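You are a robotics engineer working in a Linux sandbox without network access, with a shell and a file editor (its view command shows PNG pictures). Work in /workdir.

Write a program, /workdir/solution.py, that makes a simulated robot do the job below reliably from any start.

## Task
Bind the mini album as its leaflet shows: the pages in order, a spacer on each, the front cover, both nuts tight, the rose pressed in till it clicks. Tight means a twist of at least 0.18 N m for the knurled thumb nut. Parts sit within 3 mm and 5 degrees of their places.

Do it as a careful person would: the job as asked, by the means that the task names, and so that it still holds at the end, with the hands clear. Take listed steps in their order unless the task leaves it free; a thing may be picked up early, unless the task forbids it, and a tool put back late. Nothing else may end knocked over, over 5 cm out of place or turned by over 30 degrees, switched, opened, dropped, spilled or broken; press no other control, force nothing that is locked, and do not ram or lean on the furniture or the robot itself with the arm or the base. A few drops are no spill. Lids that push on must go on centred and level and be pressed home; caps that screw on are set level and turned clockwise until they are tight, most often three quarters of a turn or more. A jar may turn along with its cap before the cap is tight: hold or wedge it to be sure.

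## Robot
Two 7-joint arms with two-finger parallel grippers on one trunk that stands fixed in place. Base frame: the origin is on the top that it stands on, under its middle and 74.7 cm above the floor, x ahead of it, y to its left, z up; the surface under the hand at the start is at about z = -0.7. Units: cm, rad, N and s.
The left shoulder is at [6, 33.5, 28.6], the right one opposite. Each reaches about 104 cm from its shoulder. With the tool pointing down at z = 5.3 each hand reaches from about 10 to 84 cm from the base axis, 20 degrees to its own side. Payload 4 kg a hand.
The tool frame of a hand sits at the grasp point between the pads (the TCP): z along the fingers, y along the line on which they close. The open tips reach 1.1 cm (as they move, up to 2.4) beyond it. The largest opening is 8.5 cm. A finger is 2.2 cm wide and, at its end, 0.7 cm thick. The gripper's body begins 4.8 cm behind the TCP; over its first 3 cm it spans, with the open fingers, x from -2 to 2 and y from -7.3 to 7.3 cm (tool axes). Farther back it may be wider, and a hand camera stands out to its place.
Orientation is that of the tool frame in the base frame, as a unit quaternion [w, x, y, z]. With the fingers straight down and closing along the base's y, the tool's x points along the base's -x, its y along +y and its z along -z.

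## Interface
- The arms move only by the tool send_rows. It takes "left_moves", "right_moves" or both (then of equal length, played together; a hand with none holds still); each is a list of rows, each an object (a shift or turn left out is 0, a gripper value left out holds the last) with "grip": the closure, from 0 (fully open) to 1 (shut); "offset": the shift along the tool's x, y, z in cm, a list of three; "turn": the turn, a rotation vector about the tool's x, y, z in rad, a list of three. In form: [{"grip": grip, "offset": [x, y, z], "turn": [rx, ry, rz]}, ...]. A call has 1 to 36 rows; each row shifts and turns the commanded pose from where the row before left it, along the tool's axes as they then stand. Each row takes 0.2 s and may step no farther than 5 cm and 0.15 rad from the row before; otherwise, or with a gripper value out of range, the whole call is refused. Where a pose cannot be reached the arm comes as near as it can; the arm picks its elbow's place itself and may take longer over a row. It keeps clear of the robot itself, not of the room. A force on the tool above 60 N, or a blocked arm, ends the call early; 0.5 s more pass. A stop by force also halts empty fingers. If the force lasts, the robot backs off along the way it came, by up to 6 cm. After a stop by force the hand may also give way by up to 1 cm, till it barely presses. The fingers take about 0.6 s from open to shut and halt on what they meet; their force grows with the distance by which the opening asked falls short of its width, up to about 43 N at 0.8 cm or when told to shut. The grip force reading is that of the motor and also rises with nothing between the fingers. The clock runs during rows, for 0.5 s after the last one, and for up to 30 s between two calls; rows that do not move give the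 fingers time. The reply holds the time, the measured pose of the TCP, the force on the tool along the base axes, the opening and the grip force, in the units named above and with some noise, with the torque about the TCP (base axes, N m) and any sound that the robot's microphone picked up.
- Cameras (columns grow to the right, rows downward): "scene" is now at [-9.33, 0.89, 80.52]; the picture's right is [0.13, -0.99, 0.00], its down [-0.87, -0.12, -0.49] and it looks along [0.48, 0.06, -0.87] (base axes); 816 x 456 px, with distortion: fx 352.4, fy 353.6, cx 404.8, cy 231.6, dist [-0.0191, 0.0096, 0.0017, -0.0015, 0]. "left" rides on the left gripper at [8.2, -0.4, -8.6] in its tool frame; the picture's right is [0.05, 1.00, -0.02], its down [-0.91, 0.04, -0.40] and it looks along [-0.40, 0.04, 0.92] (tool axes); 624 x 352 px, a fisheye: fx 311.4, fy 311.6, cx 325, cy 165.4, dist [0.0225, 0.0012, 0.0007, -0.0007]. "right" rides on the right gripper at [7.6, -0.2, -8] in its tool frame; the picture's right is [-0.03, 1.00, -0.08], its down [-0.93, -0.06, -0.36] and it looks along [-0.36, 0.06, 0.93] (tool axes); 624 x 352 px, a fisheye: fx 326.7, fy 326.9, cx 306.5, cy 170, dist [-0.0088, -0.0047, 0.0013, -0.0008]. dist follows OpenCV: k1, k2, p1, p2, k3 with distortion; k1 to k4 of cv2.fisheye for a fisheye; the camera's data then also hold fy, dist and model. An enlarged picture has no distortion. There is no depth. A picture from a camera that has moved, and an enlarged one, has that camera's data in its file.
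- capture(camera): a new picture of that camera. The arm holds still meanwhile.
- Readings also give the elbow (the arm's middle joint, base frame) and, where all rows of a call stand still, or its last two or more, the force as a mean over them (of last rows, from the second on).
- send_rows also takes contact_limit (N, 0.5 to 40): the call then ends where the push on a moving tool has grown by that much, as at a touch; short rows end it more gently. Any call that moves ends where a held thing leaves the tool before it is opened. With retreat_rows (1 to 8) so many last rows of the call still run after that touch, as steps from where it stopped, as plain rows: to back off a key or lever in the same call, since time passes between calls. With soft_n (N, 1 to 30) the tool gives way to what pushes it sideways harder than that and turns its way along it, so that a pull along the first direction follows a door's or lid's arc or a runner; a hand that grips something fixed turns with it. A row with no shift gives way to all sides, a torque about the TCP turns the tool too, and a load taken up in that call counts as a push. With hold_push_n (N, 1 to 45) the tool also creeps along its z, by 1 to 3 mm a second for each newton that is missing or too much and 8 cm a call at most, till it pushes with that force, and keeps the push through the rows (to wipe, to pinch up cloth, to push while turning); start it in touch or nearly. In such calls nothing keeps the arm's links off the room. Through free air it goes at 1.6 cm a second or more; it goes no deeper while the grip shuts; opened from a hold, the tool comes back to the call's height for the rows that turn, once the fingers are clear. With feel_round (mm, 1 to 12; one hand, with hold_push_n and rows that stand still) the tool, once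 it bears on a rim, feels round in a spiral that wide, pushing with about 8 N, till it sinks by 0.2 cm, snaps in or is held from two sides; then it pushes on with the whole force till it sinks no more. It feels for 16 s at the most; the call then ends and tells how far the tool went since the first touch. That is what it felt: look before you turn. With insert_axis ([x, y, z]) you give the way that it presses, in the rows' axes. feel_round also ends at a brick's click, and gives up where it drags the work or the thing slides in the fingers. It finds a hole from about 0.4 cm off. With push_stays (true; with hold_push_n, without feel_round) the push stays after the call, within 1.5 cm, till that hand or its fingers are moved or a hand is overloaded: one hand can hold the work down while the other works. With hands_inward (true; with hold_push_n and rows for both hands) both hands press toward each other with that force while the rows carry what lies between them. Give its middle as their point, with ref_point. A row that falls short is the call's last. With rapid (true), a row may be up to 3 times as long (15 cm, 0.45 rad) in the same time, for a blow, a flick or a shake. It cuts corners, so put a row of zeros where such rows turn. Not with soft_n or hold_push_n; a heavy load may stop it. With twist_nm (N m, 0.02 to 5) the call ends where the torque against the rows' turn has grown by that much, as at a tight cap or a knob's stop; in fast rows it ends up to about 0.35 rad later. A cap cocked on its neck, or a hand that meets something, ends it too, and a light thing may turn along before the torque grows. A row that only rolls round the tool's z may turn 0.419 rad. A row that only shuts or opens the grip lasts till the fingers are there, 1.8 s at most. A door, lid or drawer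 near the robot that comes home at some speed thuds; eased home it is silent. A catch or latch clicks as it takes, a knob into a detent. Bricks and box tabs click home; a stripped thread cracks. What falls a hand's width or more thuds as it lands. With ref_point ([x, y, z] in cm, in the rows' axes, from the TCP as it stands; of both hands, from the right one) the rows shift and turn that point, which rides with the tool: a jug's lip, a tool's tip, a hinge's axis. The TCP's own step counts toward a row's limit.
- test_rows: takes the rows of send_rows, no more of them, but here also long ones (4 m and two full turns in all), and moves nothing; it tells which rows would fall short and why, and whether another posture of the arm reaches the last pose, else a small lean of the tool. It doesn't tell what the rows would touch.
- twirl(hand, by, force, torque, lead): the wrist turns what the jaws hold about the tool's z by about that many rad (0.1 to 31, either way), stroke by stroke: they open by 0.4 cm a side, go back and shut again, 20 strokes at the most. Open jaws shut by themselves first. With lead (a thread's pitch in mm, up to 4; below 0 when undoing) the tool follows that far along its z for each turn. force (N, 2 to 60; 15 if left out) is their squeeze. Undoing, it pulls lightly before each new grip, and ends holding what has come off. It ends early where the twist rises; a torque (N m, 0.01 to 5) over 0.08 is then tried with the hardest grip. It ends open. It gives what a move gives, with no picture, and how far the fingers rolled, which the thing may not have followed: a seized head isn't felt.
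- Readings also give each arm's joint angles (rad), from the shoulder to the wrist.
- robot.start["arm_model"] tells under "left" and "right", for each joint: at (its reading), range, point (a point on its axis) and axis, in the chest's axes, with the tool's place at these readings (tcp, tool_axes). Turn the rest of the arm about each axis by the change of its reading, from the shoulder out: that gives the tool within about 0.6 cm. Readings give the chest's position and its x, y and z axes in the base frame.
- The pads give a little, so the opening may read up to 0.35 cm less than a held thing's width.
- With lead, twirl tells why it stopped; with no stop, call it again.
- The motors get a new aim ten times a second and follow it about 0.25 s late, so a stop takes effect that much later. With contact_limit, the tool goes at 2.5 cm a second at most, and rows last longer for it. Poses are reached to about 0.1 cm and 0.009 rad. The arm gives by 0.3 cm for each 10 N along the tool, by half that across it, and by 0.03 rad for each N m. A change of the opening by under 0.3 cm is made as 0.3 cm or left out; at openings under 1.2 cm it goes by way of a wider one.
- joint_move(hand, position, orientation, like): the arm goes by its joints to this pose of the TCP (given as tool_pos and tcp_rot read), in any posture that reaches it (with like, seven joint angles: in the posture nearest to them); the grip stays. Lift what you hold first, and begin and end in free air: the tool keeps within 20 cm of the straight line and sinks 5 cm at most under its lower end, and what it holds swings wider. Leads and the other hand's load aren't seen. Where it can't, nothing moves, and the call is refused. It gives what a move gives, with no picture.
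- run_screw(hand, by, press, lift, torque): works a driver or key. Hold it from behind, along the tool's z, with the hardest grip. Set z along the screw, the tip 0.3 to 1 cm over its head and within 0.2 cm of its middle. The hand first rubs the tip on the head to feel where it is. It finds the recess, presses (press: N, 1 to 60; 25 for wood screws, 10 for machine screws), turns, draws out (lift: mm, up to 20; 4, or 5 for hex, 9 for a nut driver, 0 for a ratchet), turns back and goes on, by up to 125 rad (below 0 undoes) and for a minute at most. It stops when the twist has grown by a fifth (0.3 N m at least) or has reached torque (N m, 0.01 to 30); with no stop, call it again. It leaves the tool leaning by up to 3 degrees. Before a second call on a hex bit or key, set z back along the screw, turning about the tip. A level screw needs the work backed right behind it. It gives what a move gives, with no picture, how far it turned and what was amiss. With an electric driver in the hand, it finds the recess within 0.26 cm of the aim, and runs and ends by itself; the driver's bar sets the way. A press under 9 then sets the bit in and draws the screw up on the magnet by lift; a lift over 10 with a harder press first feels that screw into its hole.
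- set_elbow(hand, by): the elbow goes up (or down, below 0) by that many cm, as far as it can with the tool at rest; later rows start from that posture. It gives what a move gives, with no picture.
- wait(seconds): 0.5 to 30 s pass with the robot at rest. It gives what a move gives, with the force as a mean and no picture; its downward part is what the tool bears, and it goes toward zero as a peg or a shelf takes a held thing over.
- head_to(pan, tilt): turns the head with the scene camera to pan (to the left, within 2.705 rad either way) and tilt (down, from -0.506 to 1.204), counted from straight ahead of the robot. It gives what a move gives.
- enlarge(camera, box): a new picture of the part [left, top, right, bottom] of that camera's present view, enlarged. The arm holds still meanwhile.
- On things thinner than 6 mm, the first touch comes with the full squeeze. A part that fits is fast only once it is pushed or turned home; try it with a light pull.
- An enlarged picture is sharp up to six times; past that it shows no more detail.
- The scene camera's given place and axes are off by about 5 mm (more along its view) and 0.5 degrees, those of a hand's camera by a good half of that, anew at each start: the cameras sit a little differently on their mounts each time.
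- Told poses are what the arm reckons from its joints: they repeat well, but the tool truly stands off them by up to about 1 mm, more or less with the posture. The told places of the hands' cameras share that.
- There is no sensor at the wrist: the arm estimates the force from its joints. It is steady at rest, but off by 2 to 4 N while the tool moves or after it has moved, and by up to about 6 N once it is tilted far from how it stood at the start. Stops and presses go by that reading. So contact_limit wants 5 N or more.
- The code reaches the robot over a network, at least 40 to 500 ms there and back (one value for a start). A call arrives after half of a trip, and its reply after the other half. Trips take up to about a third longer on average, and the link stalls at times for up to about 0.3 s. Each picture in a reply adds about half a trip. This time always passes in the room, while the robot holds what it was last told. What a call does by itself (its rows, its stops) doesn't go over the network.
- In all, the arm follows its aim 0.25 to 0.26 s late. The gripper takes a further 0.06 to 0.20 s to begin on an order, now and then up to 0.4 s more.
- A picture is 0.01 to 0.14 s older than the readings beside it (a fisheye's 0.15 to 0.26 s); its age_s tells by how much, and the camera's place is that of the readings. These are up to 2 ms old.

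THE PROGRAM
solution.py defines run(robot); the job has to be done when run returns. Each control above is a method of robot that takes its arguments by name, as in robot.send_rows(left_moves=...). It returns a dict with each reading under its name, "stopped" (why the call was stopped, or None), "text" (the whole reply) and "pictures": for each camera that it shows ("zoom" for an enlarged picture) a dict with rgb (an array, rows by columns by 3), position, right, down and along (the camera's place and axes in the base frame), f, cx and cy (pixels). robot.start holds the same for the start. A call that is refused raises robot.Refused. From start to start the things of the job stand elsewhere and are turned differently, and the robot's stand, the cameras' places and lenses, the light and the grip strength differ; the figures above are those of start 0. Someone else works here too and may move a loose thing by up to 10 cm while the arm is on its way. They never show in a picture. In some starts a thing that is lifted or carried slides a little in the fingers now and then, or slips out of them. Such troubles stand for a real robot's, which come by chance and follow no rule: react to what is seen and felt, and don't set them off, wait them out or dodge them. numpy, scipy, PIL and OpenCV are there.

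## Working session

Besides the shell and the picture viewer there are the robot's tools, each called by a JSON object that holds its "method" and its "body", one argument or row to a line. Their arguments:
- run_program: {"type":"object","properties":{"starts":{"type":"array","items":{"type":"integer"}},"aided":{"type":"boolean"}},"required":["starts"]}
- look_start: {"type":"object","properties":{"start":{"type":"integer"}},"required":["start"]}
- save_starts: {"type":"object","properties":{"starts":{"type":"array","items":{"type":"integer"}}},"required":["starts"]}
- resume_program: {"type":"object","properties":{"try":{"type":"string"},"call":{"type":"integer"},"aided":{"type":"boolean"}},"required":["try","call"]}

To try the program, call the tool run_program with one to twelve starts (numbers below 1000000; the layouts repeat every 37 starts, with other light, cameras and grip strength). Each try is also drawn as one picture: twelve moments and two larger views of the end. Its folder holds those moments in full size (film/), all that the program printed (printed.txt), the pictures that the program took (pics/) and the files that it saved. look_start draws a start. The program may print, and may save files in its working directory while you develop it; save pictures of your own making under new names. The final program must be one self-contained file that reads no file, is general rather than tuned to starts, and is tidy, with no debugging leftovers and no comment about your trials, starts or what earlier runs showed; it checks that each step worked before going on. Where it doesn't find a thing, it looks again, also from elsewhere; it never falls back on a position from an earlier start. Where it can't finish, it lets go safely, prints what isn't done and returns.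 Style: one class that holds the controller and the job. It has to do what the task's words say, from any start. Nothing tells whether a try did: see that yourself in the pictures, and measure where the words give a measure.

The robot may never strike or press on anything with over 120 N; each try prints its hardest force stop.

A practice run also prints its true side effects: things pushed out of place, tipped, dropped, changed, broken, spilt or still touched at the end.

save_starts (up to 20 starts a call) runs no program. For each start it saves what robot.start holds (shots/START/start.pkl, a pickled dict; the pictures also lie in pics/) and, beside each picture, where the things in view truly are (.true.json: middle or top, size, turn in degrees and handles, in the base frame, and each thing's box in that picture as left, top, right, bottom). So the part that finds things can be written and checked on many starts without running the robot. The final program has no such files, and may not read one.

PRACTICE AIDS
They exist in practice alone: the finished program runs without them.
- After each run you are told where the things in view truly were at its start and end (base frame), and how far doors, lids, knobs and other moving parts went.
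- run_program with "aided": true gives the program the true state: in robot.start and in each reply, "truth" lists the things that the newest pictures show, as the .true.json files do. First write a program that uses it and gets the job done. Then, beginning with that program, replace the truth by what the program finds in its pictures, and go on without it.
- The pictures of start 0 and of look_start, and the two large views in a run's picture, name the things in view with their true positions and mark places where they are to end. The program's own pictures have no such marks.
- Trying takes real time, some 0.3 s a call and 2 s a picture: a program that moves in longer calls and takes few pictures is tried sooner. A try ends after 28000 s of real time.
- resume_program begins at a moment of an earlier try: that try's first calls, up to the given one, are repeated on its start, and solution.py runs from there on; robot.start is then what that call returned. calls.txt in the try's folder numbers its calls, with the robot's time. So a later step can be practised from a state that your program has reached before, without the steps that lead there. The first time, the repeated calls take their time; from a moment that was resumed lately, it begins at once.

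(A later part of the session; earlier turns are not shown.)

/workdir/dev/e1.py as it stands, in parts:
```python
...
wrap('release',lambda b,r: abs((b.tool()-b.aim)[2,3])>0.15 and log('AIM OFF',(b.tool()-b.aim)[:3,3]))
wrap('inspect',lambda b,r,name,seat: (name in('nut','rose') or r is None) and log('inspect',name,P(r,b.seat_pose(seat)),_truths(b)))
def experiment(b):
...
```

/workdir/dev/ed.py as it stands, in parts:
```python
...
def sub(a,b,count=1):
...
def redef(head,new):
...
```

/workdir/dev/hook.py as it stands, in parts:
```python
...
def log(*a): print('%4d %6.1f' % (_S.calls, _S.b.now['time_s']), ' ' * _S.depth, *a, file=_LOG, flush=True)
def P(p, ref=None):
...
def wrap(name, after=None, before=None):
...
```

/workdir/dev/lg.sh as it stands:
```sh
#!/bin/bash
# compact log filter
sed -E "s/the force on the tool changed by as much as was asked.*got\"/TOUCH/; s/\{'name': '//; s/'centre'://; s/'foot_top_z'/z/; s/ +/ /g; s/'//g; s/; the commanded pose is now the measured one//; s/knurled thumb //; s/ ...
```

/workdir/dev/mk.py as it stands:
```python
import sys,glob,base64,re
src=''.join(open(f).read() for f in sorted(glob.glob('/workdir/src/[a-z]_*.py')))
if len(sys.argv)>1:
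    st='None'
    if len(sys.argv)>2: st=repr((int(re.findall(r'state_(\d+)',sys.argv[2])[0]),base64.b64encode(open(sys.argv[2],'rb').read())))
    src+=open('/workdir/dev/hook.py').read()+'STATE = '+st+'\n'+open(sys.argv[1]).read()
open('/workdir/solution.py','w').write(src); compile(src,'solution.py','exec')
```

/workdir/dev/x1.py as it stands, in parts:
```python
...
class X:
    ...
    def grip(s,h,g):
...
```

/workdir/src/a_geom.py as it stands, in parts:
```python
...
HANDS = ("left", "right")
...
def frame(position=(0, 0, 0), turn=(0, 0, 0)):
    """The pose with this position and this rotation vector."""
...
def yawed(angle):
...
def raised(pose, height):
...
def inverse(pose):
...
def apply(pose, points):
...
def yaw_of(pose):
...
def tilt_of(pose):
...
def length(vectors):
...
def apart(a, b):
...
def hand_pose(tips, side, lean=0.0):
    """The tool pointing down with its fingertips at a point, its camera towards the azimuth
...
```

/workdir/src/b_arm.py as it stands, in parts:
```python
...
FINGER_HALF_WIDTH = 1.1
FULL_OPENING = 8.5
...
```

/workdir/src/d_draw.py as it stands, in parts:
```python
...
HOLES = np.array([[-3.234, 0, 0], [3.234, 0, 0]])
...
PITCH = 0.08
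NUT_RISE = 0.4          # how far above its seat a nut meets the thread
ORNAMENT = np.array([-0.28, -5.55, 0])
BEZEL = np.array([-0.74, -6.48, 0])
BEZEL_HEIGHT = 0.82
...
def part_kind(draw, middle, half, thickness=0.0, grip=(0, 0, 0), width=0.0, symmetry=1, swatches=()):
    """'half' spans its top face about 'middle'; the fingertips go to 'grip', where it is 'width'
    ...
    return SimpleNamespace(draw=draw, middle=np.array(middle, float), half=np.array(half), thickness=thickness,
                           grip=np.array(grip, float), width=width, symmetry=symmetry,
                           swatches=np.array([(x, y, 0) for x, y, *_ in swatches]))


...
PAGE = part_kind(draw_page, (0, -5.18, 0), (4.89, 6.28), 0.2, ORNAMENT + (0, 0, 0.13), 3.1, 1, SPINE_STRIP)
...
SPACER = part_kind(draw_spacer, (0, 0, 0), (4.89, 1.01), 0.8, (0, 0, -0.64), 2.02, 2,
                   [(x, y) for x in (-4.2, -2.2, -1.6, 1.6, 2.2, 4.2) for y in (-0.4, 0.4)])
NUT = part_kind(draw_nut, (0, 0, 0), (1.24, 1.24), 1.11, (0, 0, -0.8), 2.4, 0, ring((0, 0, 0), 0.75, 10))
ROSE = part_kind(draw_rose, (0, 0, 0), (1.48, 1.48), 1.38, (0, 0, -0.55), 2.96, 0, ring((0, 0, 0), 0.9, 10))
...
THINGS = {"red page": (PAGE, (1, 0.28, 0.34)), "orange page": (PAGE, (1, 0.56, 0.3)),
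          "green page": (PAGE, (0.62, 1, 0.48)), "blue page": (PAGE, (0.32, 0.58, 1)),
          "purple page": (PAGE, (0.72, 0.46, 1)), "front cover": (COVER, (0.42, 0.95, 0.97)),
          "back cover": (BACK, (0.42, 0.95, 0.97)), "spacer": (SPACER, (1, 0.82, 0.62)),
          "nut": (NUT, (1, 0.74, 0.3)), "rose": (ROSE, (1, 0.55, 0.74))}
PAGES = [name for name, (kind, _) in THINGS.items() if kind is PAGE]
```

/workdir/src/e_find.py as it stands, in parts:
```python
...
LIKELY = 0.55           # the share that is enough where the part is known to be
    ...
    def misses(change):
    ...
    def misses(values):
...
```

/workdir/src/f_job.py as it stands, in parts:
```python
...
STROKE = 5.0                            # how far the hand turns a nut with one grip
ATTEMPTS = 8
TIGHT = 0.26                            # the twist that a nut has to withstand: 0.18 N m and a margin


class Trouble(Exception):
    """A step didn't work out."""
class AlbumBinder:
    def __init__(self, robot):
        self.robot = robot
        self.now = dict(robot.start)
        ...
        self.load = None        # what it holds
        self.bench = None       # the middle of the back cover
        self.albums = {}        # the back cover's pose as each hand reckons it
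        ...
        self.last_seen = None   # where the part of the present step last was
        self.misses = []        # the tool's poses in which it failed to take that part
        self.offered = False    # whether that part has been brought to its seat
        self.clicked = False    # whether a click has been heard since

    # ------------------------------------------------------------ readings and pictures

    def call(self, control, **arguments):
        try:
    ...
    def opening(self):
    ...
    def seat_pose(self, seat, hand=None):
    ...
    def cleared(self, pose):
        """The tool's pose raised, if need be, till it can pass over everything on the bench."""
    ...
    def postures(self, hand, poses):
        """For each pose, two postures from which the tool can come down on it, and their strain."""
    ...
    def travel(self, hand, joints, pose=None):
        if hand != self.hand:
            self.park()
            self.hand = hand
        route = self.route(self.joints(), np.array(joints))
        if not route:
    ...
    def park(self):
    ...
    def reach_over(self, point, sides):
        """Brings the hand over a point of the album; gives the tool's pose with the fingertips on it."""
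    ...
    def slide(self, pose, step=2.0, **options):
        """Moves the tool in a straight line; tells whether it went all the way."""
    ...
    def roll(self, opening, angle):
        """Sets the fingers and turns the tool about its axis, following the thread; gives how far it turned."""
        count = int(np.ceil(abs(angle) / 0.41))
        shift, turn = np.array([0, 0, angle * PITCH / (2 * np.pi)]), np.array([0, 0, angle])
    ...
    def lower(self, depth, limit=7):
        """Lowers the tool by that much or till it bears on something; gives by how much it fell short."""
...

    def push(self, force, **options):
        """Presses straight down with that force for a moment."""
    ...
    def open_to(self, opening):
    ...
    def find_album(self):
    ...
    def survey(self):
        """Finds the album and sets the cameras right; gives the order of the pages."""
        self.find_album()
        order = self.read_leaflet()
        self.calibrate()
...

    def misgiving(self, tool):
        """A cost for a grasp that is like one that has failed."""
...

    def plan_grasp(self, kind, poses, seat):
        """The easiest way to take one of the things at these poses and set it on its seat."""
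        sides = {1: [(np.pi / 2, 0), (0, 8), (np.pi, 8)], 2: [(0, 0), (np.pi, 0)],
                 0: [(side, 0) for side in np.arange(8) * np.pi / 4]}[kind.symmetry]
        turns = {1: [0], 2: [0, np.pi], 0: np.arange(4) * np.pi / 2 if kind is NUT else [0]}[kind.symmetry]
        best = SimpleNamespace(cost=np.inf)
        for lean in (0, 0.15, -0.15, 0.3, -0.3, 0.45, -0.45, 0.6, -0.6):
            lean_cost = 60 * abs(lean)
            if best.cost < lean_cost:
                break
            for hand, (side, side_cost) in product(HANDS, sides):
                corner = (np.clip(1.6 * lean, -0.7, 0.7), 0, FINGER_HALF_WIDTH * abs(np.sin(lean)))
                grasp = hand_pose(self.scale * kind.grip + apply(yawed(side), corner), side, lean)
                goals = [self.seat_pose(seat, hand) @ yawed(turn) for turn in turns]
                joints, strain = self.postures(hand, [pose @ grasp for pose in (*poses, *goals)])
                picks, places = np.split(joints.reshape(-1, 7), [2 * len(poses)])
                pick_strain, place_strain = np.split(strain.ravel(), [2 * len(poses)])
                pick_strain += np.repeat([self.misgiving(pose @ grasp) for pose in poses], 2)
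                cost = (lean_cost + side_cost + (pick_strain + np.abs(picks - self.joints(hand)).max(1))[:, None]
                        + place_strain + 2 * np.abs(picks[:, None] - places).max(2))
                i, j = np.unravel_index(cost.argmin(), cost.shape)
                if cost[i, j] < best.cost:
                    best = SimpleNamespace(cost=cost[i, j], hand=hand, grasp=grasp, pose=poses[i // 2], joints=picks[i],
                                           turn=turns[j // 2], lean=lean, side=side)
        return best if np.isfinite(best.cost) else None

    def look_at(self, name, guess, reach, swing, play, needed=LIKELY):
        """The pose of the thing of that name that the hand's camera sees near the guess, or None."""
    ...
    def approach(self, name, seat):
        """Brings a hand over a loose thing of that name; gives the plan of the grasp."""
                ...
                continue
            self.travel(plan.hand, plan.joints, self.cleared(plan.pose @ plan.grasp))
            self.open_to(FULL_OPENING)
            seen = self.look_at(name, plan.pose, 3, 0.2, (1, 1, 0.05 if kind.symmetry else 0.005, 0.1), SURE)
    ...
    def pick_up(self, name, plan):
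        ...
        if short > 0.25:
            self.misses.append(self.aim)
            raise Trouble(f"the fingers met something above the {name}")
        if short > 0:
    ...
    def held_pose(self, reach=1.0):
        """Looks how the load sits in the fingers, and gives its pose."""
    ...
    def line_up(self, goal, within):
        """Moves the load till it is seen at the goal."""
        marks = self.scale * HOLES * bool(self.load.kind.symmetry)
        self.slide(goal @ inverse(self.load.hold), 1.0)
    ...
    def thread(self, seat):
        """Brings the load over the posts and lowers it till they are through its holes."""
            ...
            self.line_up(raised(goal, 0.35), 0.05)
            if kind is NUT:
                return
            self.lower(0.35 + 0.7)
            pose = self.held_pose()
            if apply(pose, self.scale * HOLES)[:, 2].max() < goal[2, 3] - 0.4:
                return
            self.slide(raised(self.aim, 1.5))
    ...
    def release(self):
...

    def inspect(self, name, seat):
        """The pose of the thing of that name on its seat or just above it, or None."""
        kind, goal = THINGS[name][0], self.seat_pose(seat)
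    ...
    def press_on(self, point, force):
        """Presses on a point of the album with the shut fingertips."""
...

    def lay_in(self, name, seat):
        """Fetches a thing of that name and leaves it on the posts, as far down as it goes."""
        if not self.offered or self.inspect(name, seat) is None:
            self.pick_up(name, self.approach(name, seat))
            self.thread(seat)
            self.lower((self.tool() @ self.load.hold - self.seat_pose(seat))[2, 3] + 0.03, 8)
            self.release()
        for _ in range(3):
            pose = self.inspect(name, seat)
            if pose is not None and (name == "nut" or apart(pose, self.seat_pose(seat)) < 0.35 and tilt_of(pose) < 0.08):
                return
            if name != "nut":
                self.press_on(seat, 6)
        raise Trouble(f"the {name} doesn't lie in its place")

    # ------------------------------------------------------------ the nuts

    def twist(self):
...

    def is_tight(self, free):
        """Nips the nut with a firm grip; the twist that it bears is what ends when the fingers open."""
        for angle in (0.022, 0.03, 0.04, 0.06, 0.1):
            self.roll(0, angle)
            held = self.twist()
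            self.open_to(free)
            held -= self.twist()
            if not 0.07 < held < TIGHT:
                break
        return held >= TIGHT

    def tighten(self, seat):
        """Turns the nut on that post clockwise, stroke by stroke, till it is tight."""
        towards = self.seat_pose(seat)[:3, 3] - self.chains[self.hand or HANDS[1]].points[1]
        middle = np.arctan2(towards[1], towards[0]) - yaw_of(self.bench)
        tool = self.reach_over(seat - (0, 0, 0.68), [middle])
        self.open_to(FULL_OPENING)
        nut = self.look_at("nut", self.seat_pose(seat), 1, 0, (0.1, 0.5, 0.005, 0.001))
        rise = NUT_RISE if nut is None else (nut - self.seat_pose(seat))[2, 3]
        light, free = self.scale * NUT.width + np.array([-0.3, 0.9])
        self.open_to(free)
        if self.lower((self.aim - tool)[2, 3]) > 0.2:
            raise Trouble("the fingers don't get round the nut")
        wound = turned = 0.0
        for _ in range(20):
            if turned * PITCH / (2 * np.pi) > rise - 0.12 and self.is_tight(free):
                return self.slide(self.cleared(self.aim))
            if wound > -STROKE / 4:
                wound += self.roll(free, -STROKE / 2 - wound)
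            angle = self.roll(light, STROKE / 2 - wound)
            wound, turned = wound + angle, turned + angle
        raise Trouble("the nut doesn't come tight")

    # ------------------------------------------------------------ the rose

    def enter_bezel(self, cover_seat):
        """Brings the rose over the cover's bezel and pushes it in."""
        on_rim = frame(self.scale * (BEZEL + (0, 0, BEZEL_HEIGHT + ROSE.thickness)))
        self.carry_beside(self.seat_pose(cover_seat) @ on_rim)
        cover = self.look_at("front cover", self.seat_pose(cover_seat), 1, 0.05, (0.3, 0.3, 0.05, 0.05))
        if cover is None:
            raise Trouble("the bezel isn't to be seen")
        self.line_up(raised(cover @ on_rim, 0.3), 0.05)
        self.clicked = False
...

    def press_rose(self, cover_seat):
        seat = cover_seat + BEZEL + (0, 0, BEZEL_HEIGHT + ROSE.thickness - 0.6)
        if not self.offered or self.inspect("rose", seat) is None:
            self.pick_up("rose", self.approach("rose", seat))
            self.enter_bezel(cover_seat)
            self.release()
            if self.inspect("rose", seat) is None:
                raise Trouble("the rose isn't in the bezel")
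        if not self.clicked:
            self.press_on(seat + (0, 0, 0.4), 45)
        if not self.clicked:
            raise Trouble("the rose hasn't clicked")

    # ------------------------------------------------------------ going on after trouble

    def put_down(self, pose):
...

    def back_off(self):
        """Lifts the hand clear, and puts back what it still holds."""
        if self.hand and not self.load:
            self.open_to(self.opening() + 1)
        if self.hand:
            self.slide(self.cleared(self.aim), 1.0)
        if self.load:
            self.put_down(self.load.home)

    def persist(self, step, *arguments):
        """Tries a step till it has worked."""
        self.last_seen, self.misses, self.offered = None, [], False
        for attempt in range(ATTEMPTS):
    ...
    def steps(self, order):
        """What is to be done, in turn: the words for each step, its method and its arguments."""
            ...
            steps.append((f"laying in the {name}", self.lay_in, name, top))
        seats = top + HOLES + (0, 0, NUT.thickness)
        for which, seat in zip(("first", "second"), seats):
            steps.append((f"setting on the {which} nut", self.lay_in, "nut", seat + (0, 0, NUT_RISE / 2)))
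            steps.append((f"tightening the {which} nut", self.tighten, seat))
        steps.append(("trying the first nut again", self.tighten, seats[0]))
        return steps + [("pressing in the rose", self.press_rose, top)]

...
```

View /workdir/dev/a.png

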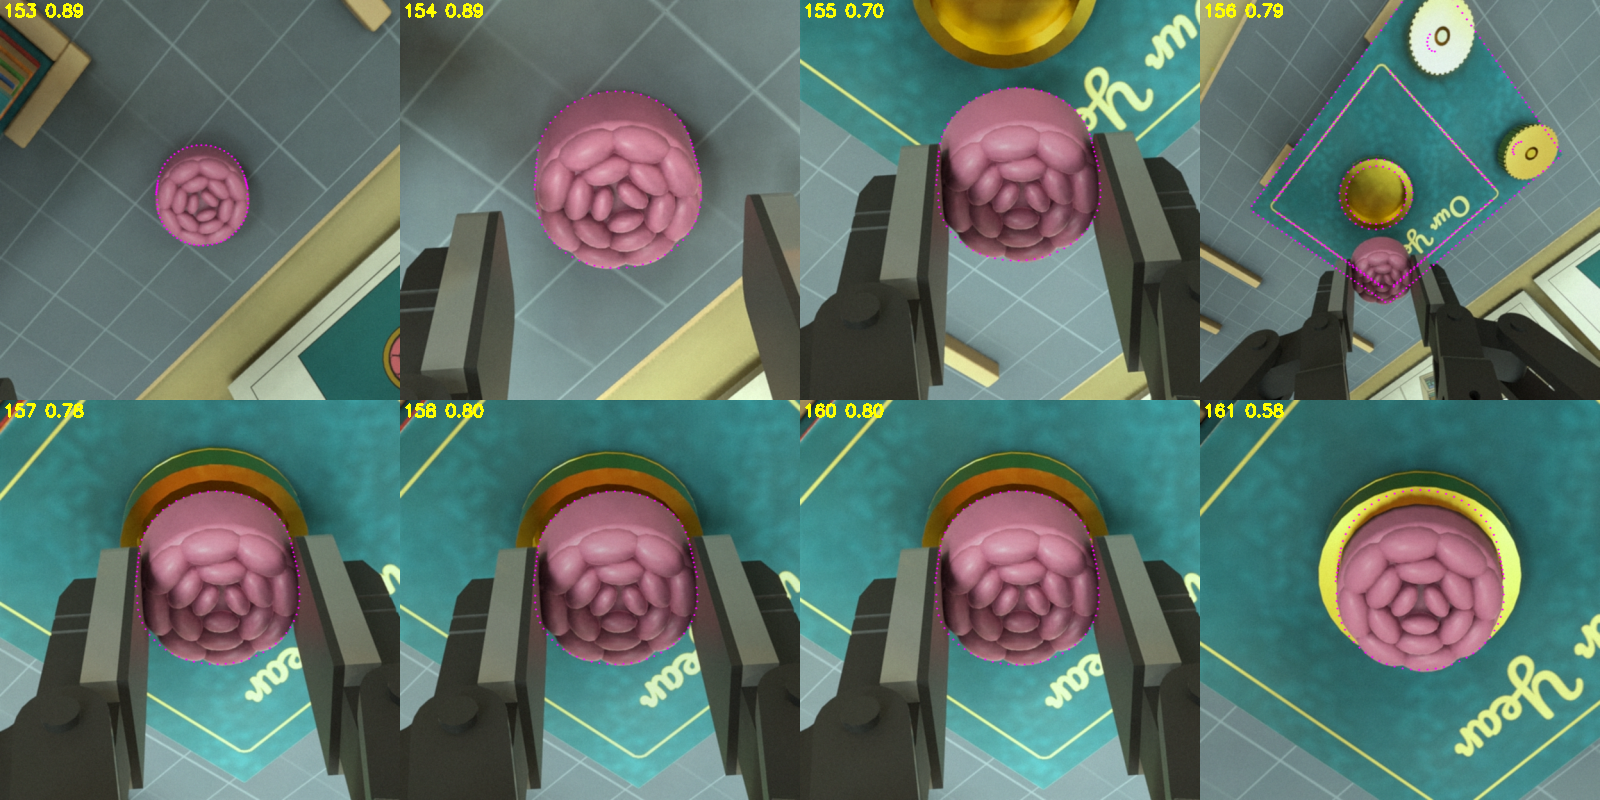

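```bash
cd /workdir && sed -n '22,34p' runs/018_start1/log.txt | dev/lg.sh 170; cat > dev/q.py <<'E'
exec(open('/workdir/dev/ed.py').read())
redef('    def push(self','''
    def push(self, force):
        """Presses down harder and harder, till it clicks or that force is reached, and eases off again."""
        for _ in range(12):
            if not self.slide(raised(self.aim, -0.2)) or self.clicked or self.now[f"{self.hand}_ft_force"][2] > force:
                break
        self.slide(self.tool(), 0.5)
''')
redef('    def misgiving(self','')
redef('    def plan_grasp(self','''
    def plan_grasp(self, kind, poses, seat):
        """The easiest way to take one of the things at these poses and set it on its seat, or None."""
        turns = {1: [0], 2: [0, np.pi], 0: np.arange(4) * np.pi / 2 if kind is NUT else [0]}[kind.symmetry]
        ways = np.array([apart(pose, self.bench) for pose in poses])
        best = SimpleNamespace(cost=np.inf)
        for (drawback, grasp), hand in product(grasps(kind, self.scale), HANDS):
            if drawback > best.cost:
                break
            goals = [self.seat_pose(seat, hand) @ yawed(turn) for turn in turns]
            joints, strain = self.postures(hand, [pose @ grasp for pose in (*poses, *goals)])
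            picks, places = np.split(joints.reshape(-1, 7), [2 * len(poses)])
            pick_cost, place_cost = np.split(strain.ravel(), [2 * len(poses)])
            pick_cost += np.repeat(0.5 * (ways - ways.min()) + [self.misgiving(hand, pose @ grasp) for pose in poses], 2)
            pick_cost += np.abs(picks - self.joints(hand)).max(1)
            cost = drawback + pick_cost[:, None] + place_cost + 2 * np.abs(picks[:, None] - places).max(2)
            i, j = np.unravel_index(cost.argmin(), cost.shape)
            if cost[i, j] < best.cost:
                best = SimpleNamespace(cost=cost[i, j], hand=hand, grasp=grasp, pose=poses[i // 2], joints=picks[i],
                                       turn=turns[j // 2])
        return best if np.isfinite(best.cost) else None

    def misgiving(self, hand, tool):
        """A cost for a grasp that is like those that have come to nothing in this step."""
        return sum(3 * (hand == other_hand) + 4 * (tool[:3, 1] @ other[:3, 1]) ** 4
                   for other_hand, other in self.attempted if apart(tool, other) < 1.8)
''')
sub('''        self.misses = []        # the tool's poses in which it failed to take that part
''','''        self.attempted = []     # the hands and poses with which it has been reached for
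''')
sub('''            self.misses.append(self.aim)
''','',2)
sub('self.last_seen, self.misses, self.offered = None, [], False','self.last_seen, self.attempted, self.offered, self.clicked = None, [], False, False')
sub("# whether that part has been brought","# whether it has been brought")
sub("# whether a click has been heard since","# whether it has been heard to click")
sub('''            self.travel(plan.hand, plan.joints, self.cleared(plan.pose @ plan.grasp))
''','''            self.attempted.append((plan.hand, plan.pose @ plan.grasp))
            self.travel(plan.hand, plan.joints, self.cleared(plan.pose @ plan.grasp))
''')
sub('''PAGES = [name for name, (kind, _) in THINGS.items() if kind is PAGE]
''','''PAGES = [name for name, (kind, _) in THINGS.items() if kind is PAGE]


def grasps(kind, scale):
    """The tool's poses on a part, each after a measure of its drawbacks; the best first."""
    sides = {1: [(np.pi / 2, 0), (0, 8), (np.pi, 8)], 2: [(0, 0), (np.pi, 0)],
             0: [(side, 0) for side in np.arange(8) * np.pi / 4]}[kind.symmetry]
    shifts = (0, 2.2, -2.2) if kind is SPACER else (0,)
    choices = []
    for (side, drawback), shift, lean in product(sides, shifts, np.arange(-4, 5) * 0.15):
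        corner = (shift + np.clip(1.6 * lean, -0.7, 0.7), 0, FINGER_HALF_WIDTH * abs(np.sin(lean)))
        choices.append((drawback + 4 * abs(shift) + 60 * abs(lean),
                        hand_pose(scale * kind.grip + apply(yawed(side), corner), side, lean)))
    return sorted(choices, key=lambda choice: choice[0])
''')
sub('''            if kind is NUT:
                return
            self.lower(0.35 + 0.7)
            pose = self.held_pose()
            if apply(pose, self.scale * HOLES)[:, 2].max() < goal[2, 3] - 0.4:
''','''            self.lower(0.35 + 0.7)
            if apply(self.held_pose(), self.scale * kind.holes)[:, 2].max() < goal[2, 3] - 0.35:
''')
sub('marks = self.scale * HOLES * bool(self.load.kind.symmetry)','marks = self.scale * self.load.kind.holes')
sub('width=width, symmetry=symmetry,','width=width, symmetry=symmetry, holes=HOLES * bool(symmetry),')
redef('    def inspect(self','''
    def inspect(self, name, seat, needed=LIKELY):
        """The pose of the thing of that name on its seat or just above it, or None."""
        kind = THINGS[name][0]
        play = (0.5, 0.5, 0.1, 0.1) if kind.symmetry else (0.2, 0.5, 0.005, 0.001)
        there = self.hand and length((self.aim - self.seat_pose(seat + kind.grip))[:2, 3]) < 2
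        for sides in ([None] if there else []) + [[np.pi / 2], [0, np.pi], [np.pi / 4, -np.pi / 4]]:
            if sides:
                self.reach_over(seat + kind.grip, sides)
            self.open_to(FULL_OPENING)
            pose = self.look_at(name, self.seat_pose(seat), 1, 0.1, play, needed)
            if pose is not None and length((pose - self.seat_pose(seat))[:2, 3]) < 0.5:
                return inverse(self.seat_pose(seat)) @ pose
        return None
'''.replace('"""The pose of the thing of that name on its seat or just above it, or None."""','"""How far the thing of that name is off its seat, as a pose; None if it isn\'t there."""'))
redef('    def lay_in(self','''
    def lay_in(self, name, seat):
        """Fetches a thing of that name and leaves it on the posts, as far down as it goes."""
        if not self.offered or self.inspect(name, seat) is None:
            self.pick_up(name, self.approach(name, seat))
            self.thread(seat)
            if self.lower(max(0, (self.tool() @ self.load.hold - self.seat_pose(seat))[2, 3]) + 0.03, 8) > 0.5:
                raise Trouble(f"the {name} doesn't go all the way down")
            self.release()
        for _ in range(3):
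            off = self.inspect(name, seat)
            if off is not None and length(off[:3, 3]) < 0.35 and tilt_of(off) < 0.08:
                return
            self.press_on(seat, 6)
        raise Trouble(f"the {name} doesn't lie in its place")
''')
redef('    def is_tight(self','''
    def is_tight(self, free):
        """Nips the nut with a firm grip; the twist that it bears is what ends when the fingers open."""
        self.open_to(free)
        for angle in (0.027, 0.035, 0.045, 0.06, 0.1):
            self.roll(0, angle)
            if self.opening() < NUT.width - 0.6:
                raise Trouble("the fingers don't find the nut")
            held = self.twist()
            self.open_to(free)
            held -= self.twist()
            if not 0.1 < held < TIGHT:
                break
        return held >= TIGHT
''')
redef('    def tighten(self','''
    def tighten(self, seat):
        """Turns the nut on that post clockwise, stroke by stroke, till it is tight."""
        towards = self.seat_pose(seat)[:3, 3] - self.chains[self.hand or HANDS[1]].points[1]
        middle = np.arctan2(towards[1], towards[0]) - yaw_of(self.bench)
        tool = self.reach_over(seat - (0, 0, 0.68), [middle])
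        self.open_to(FULL_OPENING)
        nut = self.look_at("nut", self.seat_pose(seat), 1, 0, (0.1, 0.5, 0.005, 0.001))
        free_run = 0 if nut is None else ((nut - self.seat_pose(seat))[2, 3] - 0.1) * 2 * np.pi / PITCH
        light, free = self.scale * NUT.width + np.array([-0.3, 0.9])
        self.open_to(free)
        if self.lower((self.aim - tool)[2, 3]) > 0.2:
            raise Trouble("the fingers don't get round the nut")
        wound = 0.0
        for _ in range(20):
            if free_run <= 0 and self.is_tight(free):
                break
            if wound > -STROKE / 4:
                wound += self.roll(free, -STROKE / 2 - wound)
            turned = self.roll(light, STROKE / 2 - wound)
            wound, free_run = wound + turned, free_run - turned
        else:
            raise Trouble("the nut doesn't come tight")
        self.slide(self.cleared(self.aim))
        self.roll(free, -wound)
        off = self.inspect("nut", seat)
        if off is None or off[2, 3] > 0.25:
            raise Trouble("the nut isn't down on the cover")
''')
sub('count = int(np.ceil(abs(angle) / 0.41))','count = int(abs(angle) / 0.41) + 1')
sub('TIGHT = 0.26 ','TIGHT = 0.28 ')
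sub('NUT_RISE = 0.4 ','NUT_RISE = 0.45')
sub('(0, 0, NUT_RISE / 2)','(0, 0, NUT_RISE)')
sub('''        steps.append(("trying the first nut again", self.tighten, seats[0]))
''','''        steps += [(f"trying the {which} nut again", self.tighten, seat) for which, seat in nuts]
''')
sub('''        seats = top + HOLES + (0, 0, NUT.thickness)
        for which, seat in zip(("first", "second"), seats):
''','''        nuts = list(zip(("first", "second"), top + HOLES + (0, 0, NUT.thickness)))
        for which, seat in nuts:
''')
sub('''        self.clicked = False
        if self.lower(1.1) > 0.55:
            self.push(10, feel_round=3)
        self.push(45)
''','''        if self.lower(1.1) > 0.55 and not self.clicked:
            self.play([{}] * 5, hold_push_n=10, feel_round=3, insert_axis=(-self.aim[2, :3]).tolist())
            self.aim = self.tool()
            if (cover @ on_rim - self.aim @ self.load.hold)[2, 3] < 0.25 and not self.clicked:
                raise Trouble("the rose doesn't go into the bezel")
        self.push(FIRM)
''')
sub('self.line_up(raised(cover @ on_rim, 0.3), 0.05)','self.line_up(raised(cover @ on_rim, 0.3), 0.06)')
redef('    def press_rose(self','''
    def press_rose(self, cover_seat):
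        seat = cover_seat + BEZEL + (0, 0, BEZEL_HEIGHT + ROSE.thickness - 0.6)
        if not self.offered or self.inspect("rose", seat, 0.4) is None:
            self.pick_up("rose", self.approach("rose", seat))
            self.enter_bezel(cover_seat)
            self.release()
            if self.inspect("rose", seat, 0.4) is None:
                raise Trouble("the rose isn't in the bezel")
        if not self.clicked:
            self.press_on(seat + (0, 0, 0.4), FIRM)
        if not self.clicked:
            raise Trouble("the rose hasn't clicked")
''')
sub('ATTEMPTS = 8\n','')
sub('''0.18 N m and a margin
''','''0.18 N m and a margin
FIRM = 48.0                             # the hardest push on the rose
ATTEMPTS = 8
''')
sub('self.bench = None       # the middle','self.bench = frame()    # the middle')
redef('    def back_off(self','''
    def back_off(self):
        """Lifts the hand clear, and puts back what it still holds."""
        if not self.hand:
            return
        if not self.load:
            self.open_to(self.opening() + 1)
        self.aim = self.tool()
        self.slide(self.cleared(self.aim), 1.0)
        if self.load:
            self.put_down(self.load.home)
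''')
sub('''        self.find_album()
        order''','''        self.park()
        self.find_album()
        order''')
E
python3 dev/q.py
python3 - <<'E'
import re
s=open('/workdir/dev/hook.py').read()
s=re.sub(r"wrap\('plan_grasp'.*\n","""wrap('plan_grasp', lambda s, r, kind, poses, *a, **k: log('plan NONE', [P(p) for p in poses]) if r is None else log('plan', len(poses), r.hand, 'cost %.1f side %.2f lean %.2f shift %.1f turn %.2f' % (r.cost, np.arctan2(r.grasp[1,0],r.grasp[0,0]), np.arcsin(r.grasp[2,0]), r.grasp[0,3]-s.scale*kind.grip[0], r.turn), P(r.pose, s.albums[r.hand])))\n""",s)
open('/workdir/dev/hook.py','w').write(s)
s=open('/workdir/dev/e1.py').read()
s=s.replace("lambda b,r,name,seat: (name","lambda b,r,name,seat,*a: (name").replace("P(r,b.seat_pose(seat))","P(r)")
open('/workdir/dev/e1.py','w').write(s)
E
(cat dev/e1.py; echo 'SKIP=lambda k,w: w.startswith(("tightening","trying"))') > dev/nonut.py; python3 dev/mk.py dev/nonut.py
```

```text
 99 144.0 ==== checkpoint 1 laying in the spacer 02:01:13 cpu 8
 101 147.5 plan 3 right cost 10.2 side 0.00 lean 0.00 turn 3.14 [-0.608 0.332 -0.004 2.203 -0. 0.604 0.77 ] [32.17 -50.91 1.05] [-0. -0.002 0.165]
 105 156.3 look_at v29 spacer [1.0] [-0.09 0.21 -0.28] [-0.004 -0.007 0. ] | album: [8.66 -35.34 0.58] [-0.002 -0.01 0.377]
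 109 160.1 look_at v30 spacer [1.0] [-0.02 -0.03 -0.08] [0.006 0.005 -0. ] | album: [8.65 -35.37 0.51] [0.003 -0.004 0.377]
 111 163.1 lower 1.20 short 0.00 [0.3, 0.1, 0.7] err [0.012 0.018 0.041]
 112 164.4 shut 2.09 72.4 [0.3, 0.0, 0.9]
 114 168.5 joint_move [heard: thud, stopped (right hand): the held thing left the tool] [-0.3, -0.6, -1.4]
 114 168.5 TROUBLE in swing the spacer has slipped out of the fingers
 119 175.2 plan 3 right cost 9.8 side 0.00 lean 0.00 turn 0.00 [-0.749 0.37 -0.004 2.136 -0.001 0.633 0.536] [31.07 -55.97 1.11] [-0. -0.003 -0.211]
 124 183.8 look_at v32 spacer [1.0, 0.3] [-0.14 0.07 -0.32] [-0.003 -0.007 -0. ] | album: [8.66 -40.61 0.6 ] [-0.003 -0.01 0. ]
 128 187.7 look_at v33 spacer [1.0] [-0.04 -0.01 -0.09] [0.003 0.004 -0. ] | album: [8.62 -40.63 0.51] [0. -0.006 0. ]
 130 190.7 lower 1.20 short 0.00 [-0.1, 0.3, 0.1] err [-0.03 -0.002 0.017]
 131 191.9 shut 2.09 72.7 [-0.2, 0.2, 0.4]
```

{"method": "run_program", "body": {
  "starts": [50,58,56,66],
  "aided": true
}}

```text
start 50: the program ran to its end; ended at 223 s after 142 calls; force stops 0; side effects: none; picture: runs/019_start50/film.png
truly, at the start (base frame, cm): red album page middle [24.4, 45.0, 1.0], turned -89.0 degrees; spine spacer middle [39.1, -16.7, 0.2], turned 80.0 degrees; orange album page middle [37.6, 29.3, 1.0], turned -89.0 degrees; spine spacer middle [38.9, -22.3, 0.2], turned -89.0 degrees; green album page middle [37.9, -7.1, 1.0], turned -89.0 degrees; spine spacer middle [39.1, -25.9, 0.2], turned -88.0 degrees; blue album page middle [37.4, 45.1, 1.0], turned -89.0 degrees; spine spacer middle [24.1, -18.9, 0.2], turned -86.0 degrees; purple album page middle [24.5, 29.2, 1.0], turned -89.0 degrees; spine spacer middle [23.1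, -23.6, 0.2], turned -94.0 degrees; album front cover middle [24.9, -7.2, 1.1], turned -89.0 degrees; knurled thumb nut middle [25.1, -28.3, 0.3], turned 107.0 degrees; knurled thumb nut middle [20.2, -30.4, 0.3], turned 103.0 degrees; resin rose middle [40.5, 17.7, 0.7], turned -89.0 degrees; light box leaflet middle [58.0, -11.2, 11.4], turned -89.0 degrees; album leaflet middle [56.8, 38.3, 11.4], turned -92.0 degrees
truly, at the end (base frame, cm): red album page middle [29.4, 11.0, 0.6], turned -90.0 degrees; spine spacer middle [39.1, -16.7, 0.2], turned 80.0 degrees; orange album page middle [37.6, 29.3, 1.0], turned -89.0 degrees; spine spacer middle [38.9, -22.3, 0.2], turned -89.0 degrees; green album page middle [37.9, -7.1, 1.0], turned -89.0 degrees; spine spacer middle [39.1, -25.9, 0.2], turned -88.0 degrees; blue album page middle [37.4, 45.1, 1.0], turned -89.0 degrees; spine spacer middle [24.1, -18.9, 0.2], turned -86.0 degrees; purple album page middle [24.5, 29.2, 1.0], turned -89.0 degrees; spine spacer middle [23.1, -23.6, 0.2], turned -94.0 degrees; album front cover middle [24.9, -7.2, 1.1], turned -89.0 degrees; knurled thumb nut middle [25.1, -28.3, 0.3], turned 107.0 degrees; knurled thumb nut middle [20.2, -30.4, 0.3], turned 103.0 degrees; resin rose middle [40.5, 17.7, 0.7], turned -89.0 degrees
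Trying again: the spacer doesn't go all the way down.
Trying again: a place is out of reach.
Trying again: a place is out of reach.
Trying again: a place is out of reach.
Trying again: a place is out of reach.
Trying again: a place is out of reach.
Trying again: a place is out of reach.
GIVING UP a place is out of reach

start 58: the program ran to its end; ended at 738 s after 569 calls; force stops 0; side effects: none; picture: runs/019_start58/film.png
truly, at the start (base frame, cm): red album page middle [18.0, 47.3, 1.5], turned -81.0 degrees; spine spacer middle [39.8, -12.2, 0.7], turned -81.0 degrees; orange album page middle [33.3, 33.5, 1.5], turned -81.0 degrees; spine spacer middle [41.5, -18.5, 0.7], turned 89.0 degrees; green album page middle [38.7, -2.6, 1.5], turned -81.0 degrees; spine spacer middle [42.8, -23.9, 0.7], turned 104.0 degrees; blue album page middle [30.9, 49.2, 1.5], turned -81.0 degrees; spine spacer middle [25.5, -16.3, 0.7], turned 98.0 degrees; purple album page middle [20.3, 31.5, 1.5], turned -81.0 degrees; spine spacer middle [27.7, -21.4, 0.7], turned -87.0 degrees; album front cover middle [26.4, -5.1, 1.6], turned -82.0 degrees; knurled thumb nut middle [34.9, -26.1, 0.8], turned 163.0 degrees; knurled thumb nut middle [23.5, -26.3, 0.8], turned -70.0 degrees; resin rose middle [37.8, 22.3, 1.2], turned -81.0 degrees; album leaflet middle [52.4, 42.9, 13.5], turned -81.0 degrees; light box leaflet middle [59.1, -3.9, 13.5], turned -81.0 degrees
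truly, at the end (base frame, cm): red album page middle [27.6, 14.2, 1.1], turned -82.0 degrees; spine spacer middle [26.8, 19.4, 1.2], turned -81.0 degrees; orange album page middle [27.6, 14.1, 2.0], turned -81.0 degrees; spine spacer middle [26.9, 19.3, 4.3], turned 99.0 degrees; green album page middle [27.6, 14.1, 3.0], turned -81.0 degrees; spine spacer middle [26.9, 19.3, 5.3], turned 99.0 degrees; blue album page middle [27.6, 14.1, 4.0], turned -81.0 degrees; spine spacer middle [26.8, 19.3, 2.2], turned 99.0 degrees; purple album page middle [27.7, 14.2, 5.0], turned -81.0 degrees; album front cover middle [27.7, 14.1, 6.2], turned -81.0 degrees; knurled thumb nut middle [23.6, 18.9, 7.0], turned -107.0 degrees; knurled thumb nut middle [30.1, 19.8, 7.0], turned -70.0 degrees; resin rose middle [27.1, 12.7, 7.0], turned -87.0 degrees

start 56: the program ran to its end; ended at 254 s after 192 calls; force stops 0; side effects: none; picture: runs/019_start56/film.png
truly, at the start (base frame, cm): red album page middle [34.1, 40.5, 1.6], turned -100.0 degrees; spine spacer middle [38.2, -23.8, 0.8], turned 63.0 degrees; orange album page middle [44.2, 22.8, 1.6], turned -100.0 degrees; spine spacer middle [33.9, -29.3, 0.8], turned 87.0 degrees; green album page middle [38.1, -12.9, 1.6], turned -100.0 degrees; spine spacer middle [33.8, -34.2, 0.8], turned 92.0 degrees; blue album page middle [46.9, 38.3, 1.6], turned -100.0 degrees; spine spacer middle [23.4, -21.7, 0.8], turned 80.0 degrees; purple album page middle [31.4, 25.0, 1.6], turned -100.0 degrees; spine spacer middle [22.5, -26.7, 0.8], turned 85.0 degrees; album front cover middle [25.2, -10.7, 1.7], turned -100.0 degrees; knurled thumb nut middle [23.7, -30.6, 1.0], turned -31.0 degrees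; knurled thumb nut middle [16.4, -29.6, 1.0], turned 108.0 degrees; resin rose middle [45.0, 10.9, 1.3], turned -100.0 degrees; light box leaflet middle [57.1, -20.6, 12.3], turned -100.0 degrees; album leaflet middle [63.6, 25.8, 12.3], turned -97.0 degrees
truly, at the end (base frame, cm): red album page middle [32.9, 6.0, 1.2], turned -100.0 degrees; spine spacer middle [38.2, -24.1, 0.8], turned 63.0 degrees; orange album page middle [44.1, 22.5, 1.6], turned -100.0 degrees; spine spacer middle [33.8, -29.6, 0.8], turned 87.0 degrees; green album page middle [38.0, -13.2, 1.6], turned -100.0 degrees; spine spacer middle [33.7, -34.5, 0.8], turned 92.0 degrees; blue album page middle [46.8, 38.0, 1.6], turned -100.0 degrees; spine spacer middle [23.2, -22.0, 0.8], turned 80.0 degrees; purple album page middle [31.3, 24.7, 1.6], turned -100.0 degrees; spine spacer middle [22.4, -27.0, 0.8], turned 85.0 degrees; album front cover middle [25.2, -11.0, 1.7], turned -100.0 degrees; knurled thumb nut middle [23.6, -30.9, 1.0], turned -31.0 degrees; knurled thumb nut middle [16.4, -30.0, 1.0], turned 108.0 degrees; resin rose middle [44.9, 10.5, 1.3], turned -100.0 degrees
Trying again: the spacer doesn't go onto the posts.
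Trying again: a place is out of reach.
Trying again: a place is out of reach.
Trying again: a place is out of reach.
Trying again: a place is out of reach.
Trying again: a place is out of reach.
Trying again: a place is out of reach.
GIVING UP a place is out of reach

start 66: the program ran to its end; ended at 891 s after 579 calls; force stops 0; side effects: none; picture: runs/019_start66/film.png
truly, at the start (base frame, cm): red album page middle [22.7, 29.4, 1.2], turned -85.0 degrees; spine spacer middle [41.2, -34.8, 0.4], turned 96.0 degrees; orange album page middle [37.6, 14.4, 1.2], turned -85.0 degrees; spine spacer middle [42.3, -38.6, 0.4], turned -86.0 degrees; green album page middle [41.0, -22.8, 1.2], turned -85.0 degrees; spine spacer middle [42.5, -43.9, 0.4], turned -85.0 degrees; blue album page middle [36.0, 30.6, 1.2], turned -85.0 degrees; spine spacer middle [27.2, -36.7, 0.4], turned 94.0 degrees; purple album page middle [24.2, 13.2, 1.2], turned -85.0 degrees; spine spacer middle [29.3, -40.7, 0.4], turned 95.0 degrees; album front cover middle [26.1, -25.6, 1.3], turned 171.0 degrees; knurled thumb nut middle [30.3, -45.9, 0.5], turned -107.0 degrees; knurled thumb nut middle [24.6, -47.5, 0.5], turned -25.0 degrees; resin rose middle [41.5, 2.8, 0.9], turned -85.0 degrees; light box leaflet middle [61.2, -24.7, 12.0], turned -85.0 degrees; album leaflet middle [56.2, 24.1, 12.0], turned -85.0 degrees
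truly, at the end (base frame, cm): red album page middle [30.8, -5.0, 0.8], turned -85.0 degrees; spine spacer middle [30.2, 0.5, 0.9], turned 95.0 degrees; orange album page middle [30.8, -5.0, 1.7], turned -85.0 degrees; spine spacer middle [30.3, 0.4, 1.9], turned 95.0 degrees; green album page middle [30.8, -4.9, 2.7], turned -84.0 degrees; spine spacer middle [30.2, 0.4, 3.0], turned -85.0 degrees; blue album page middle [30.8, -4.9, 3.7], turned -85.0 degrees; spine spacer middle [30.3, 0.5, 4.0], turned 96.0 degrees; purple album page middle [30.8, -4.9, 4.8], turned -84.0 degrees; spine spacer middle [30.3, 0.4, 5.1], turned 96.0 degrees; album front cover middle [30.9, -4.9, 6.0], turned -84.0 degrees; knurled thumb nut middle [26.9, 0.1, 7.0], turned -107.0 degrees; knurled thumb nut middle [33.6, 0.7, 7.0], turned 155.0 degrees; resin rose middle [30.2, -6.4, 6.8], turned -85.0 degrees
Trying again: the blue page has slipped out of the fingers.
```

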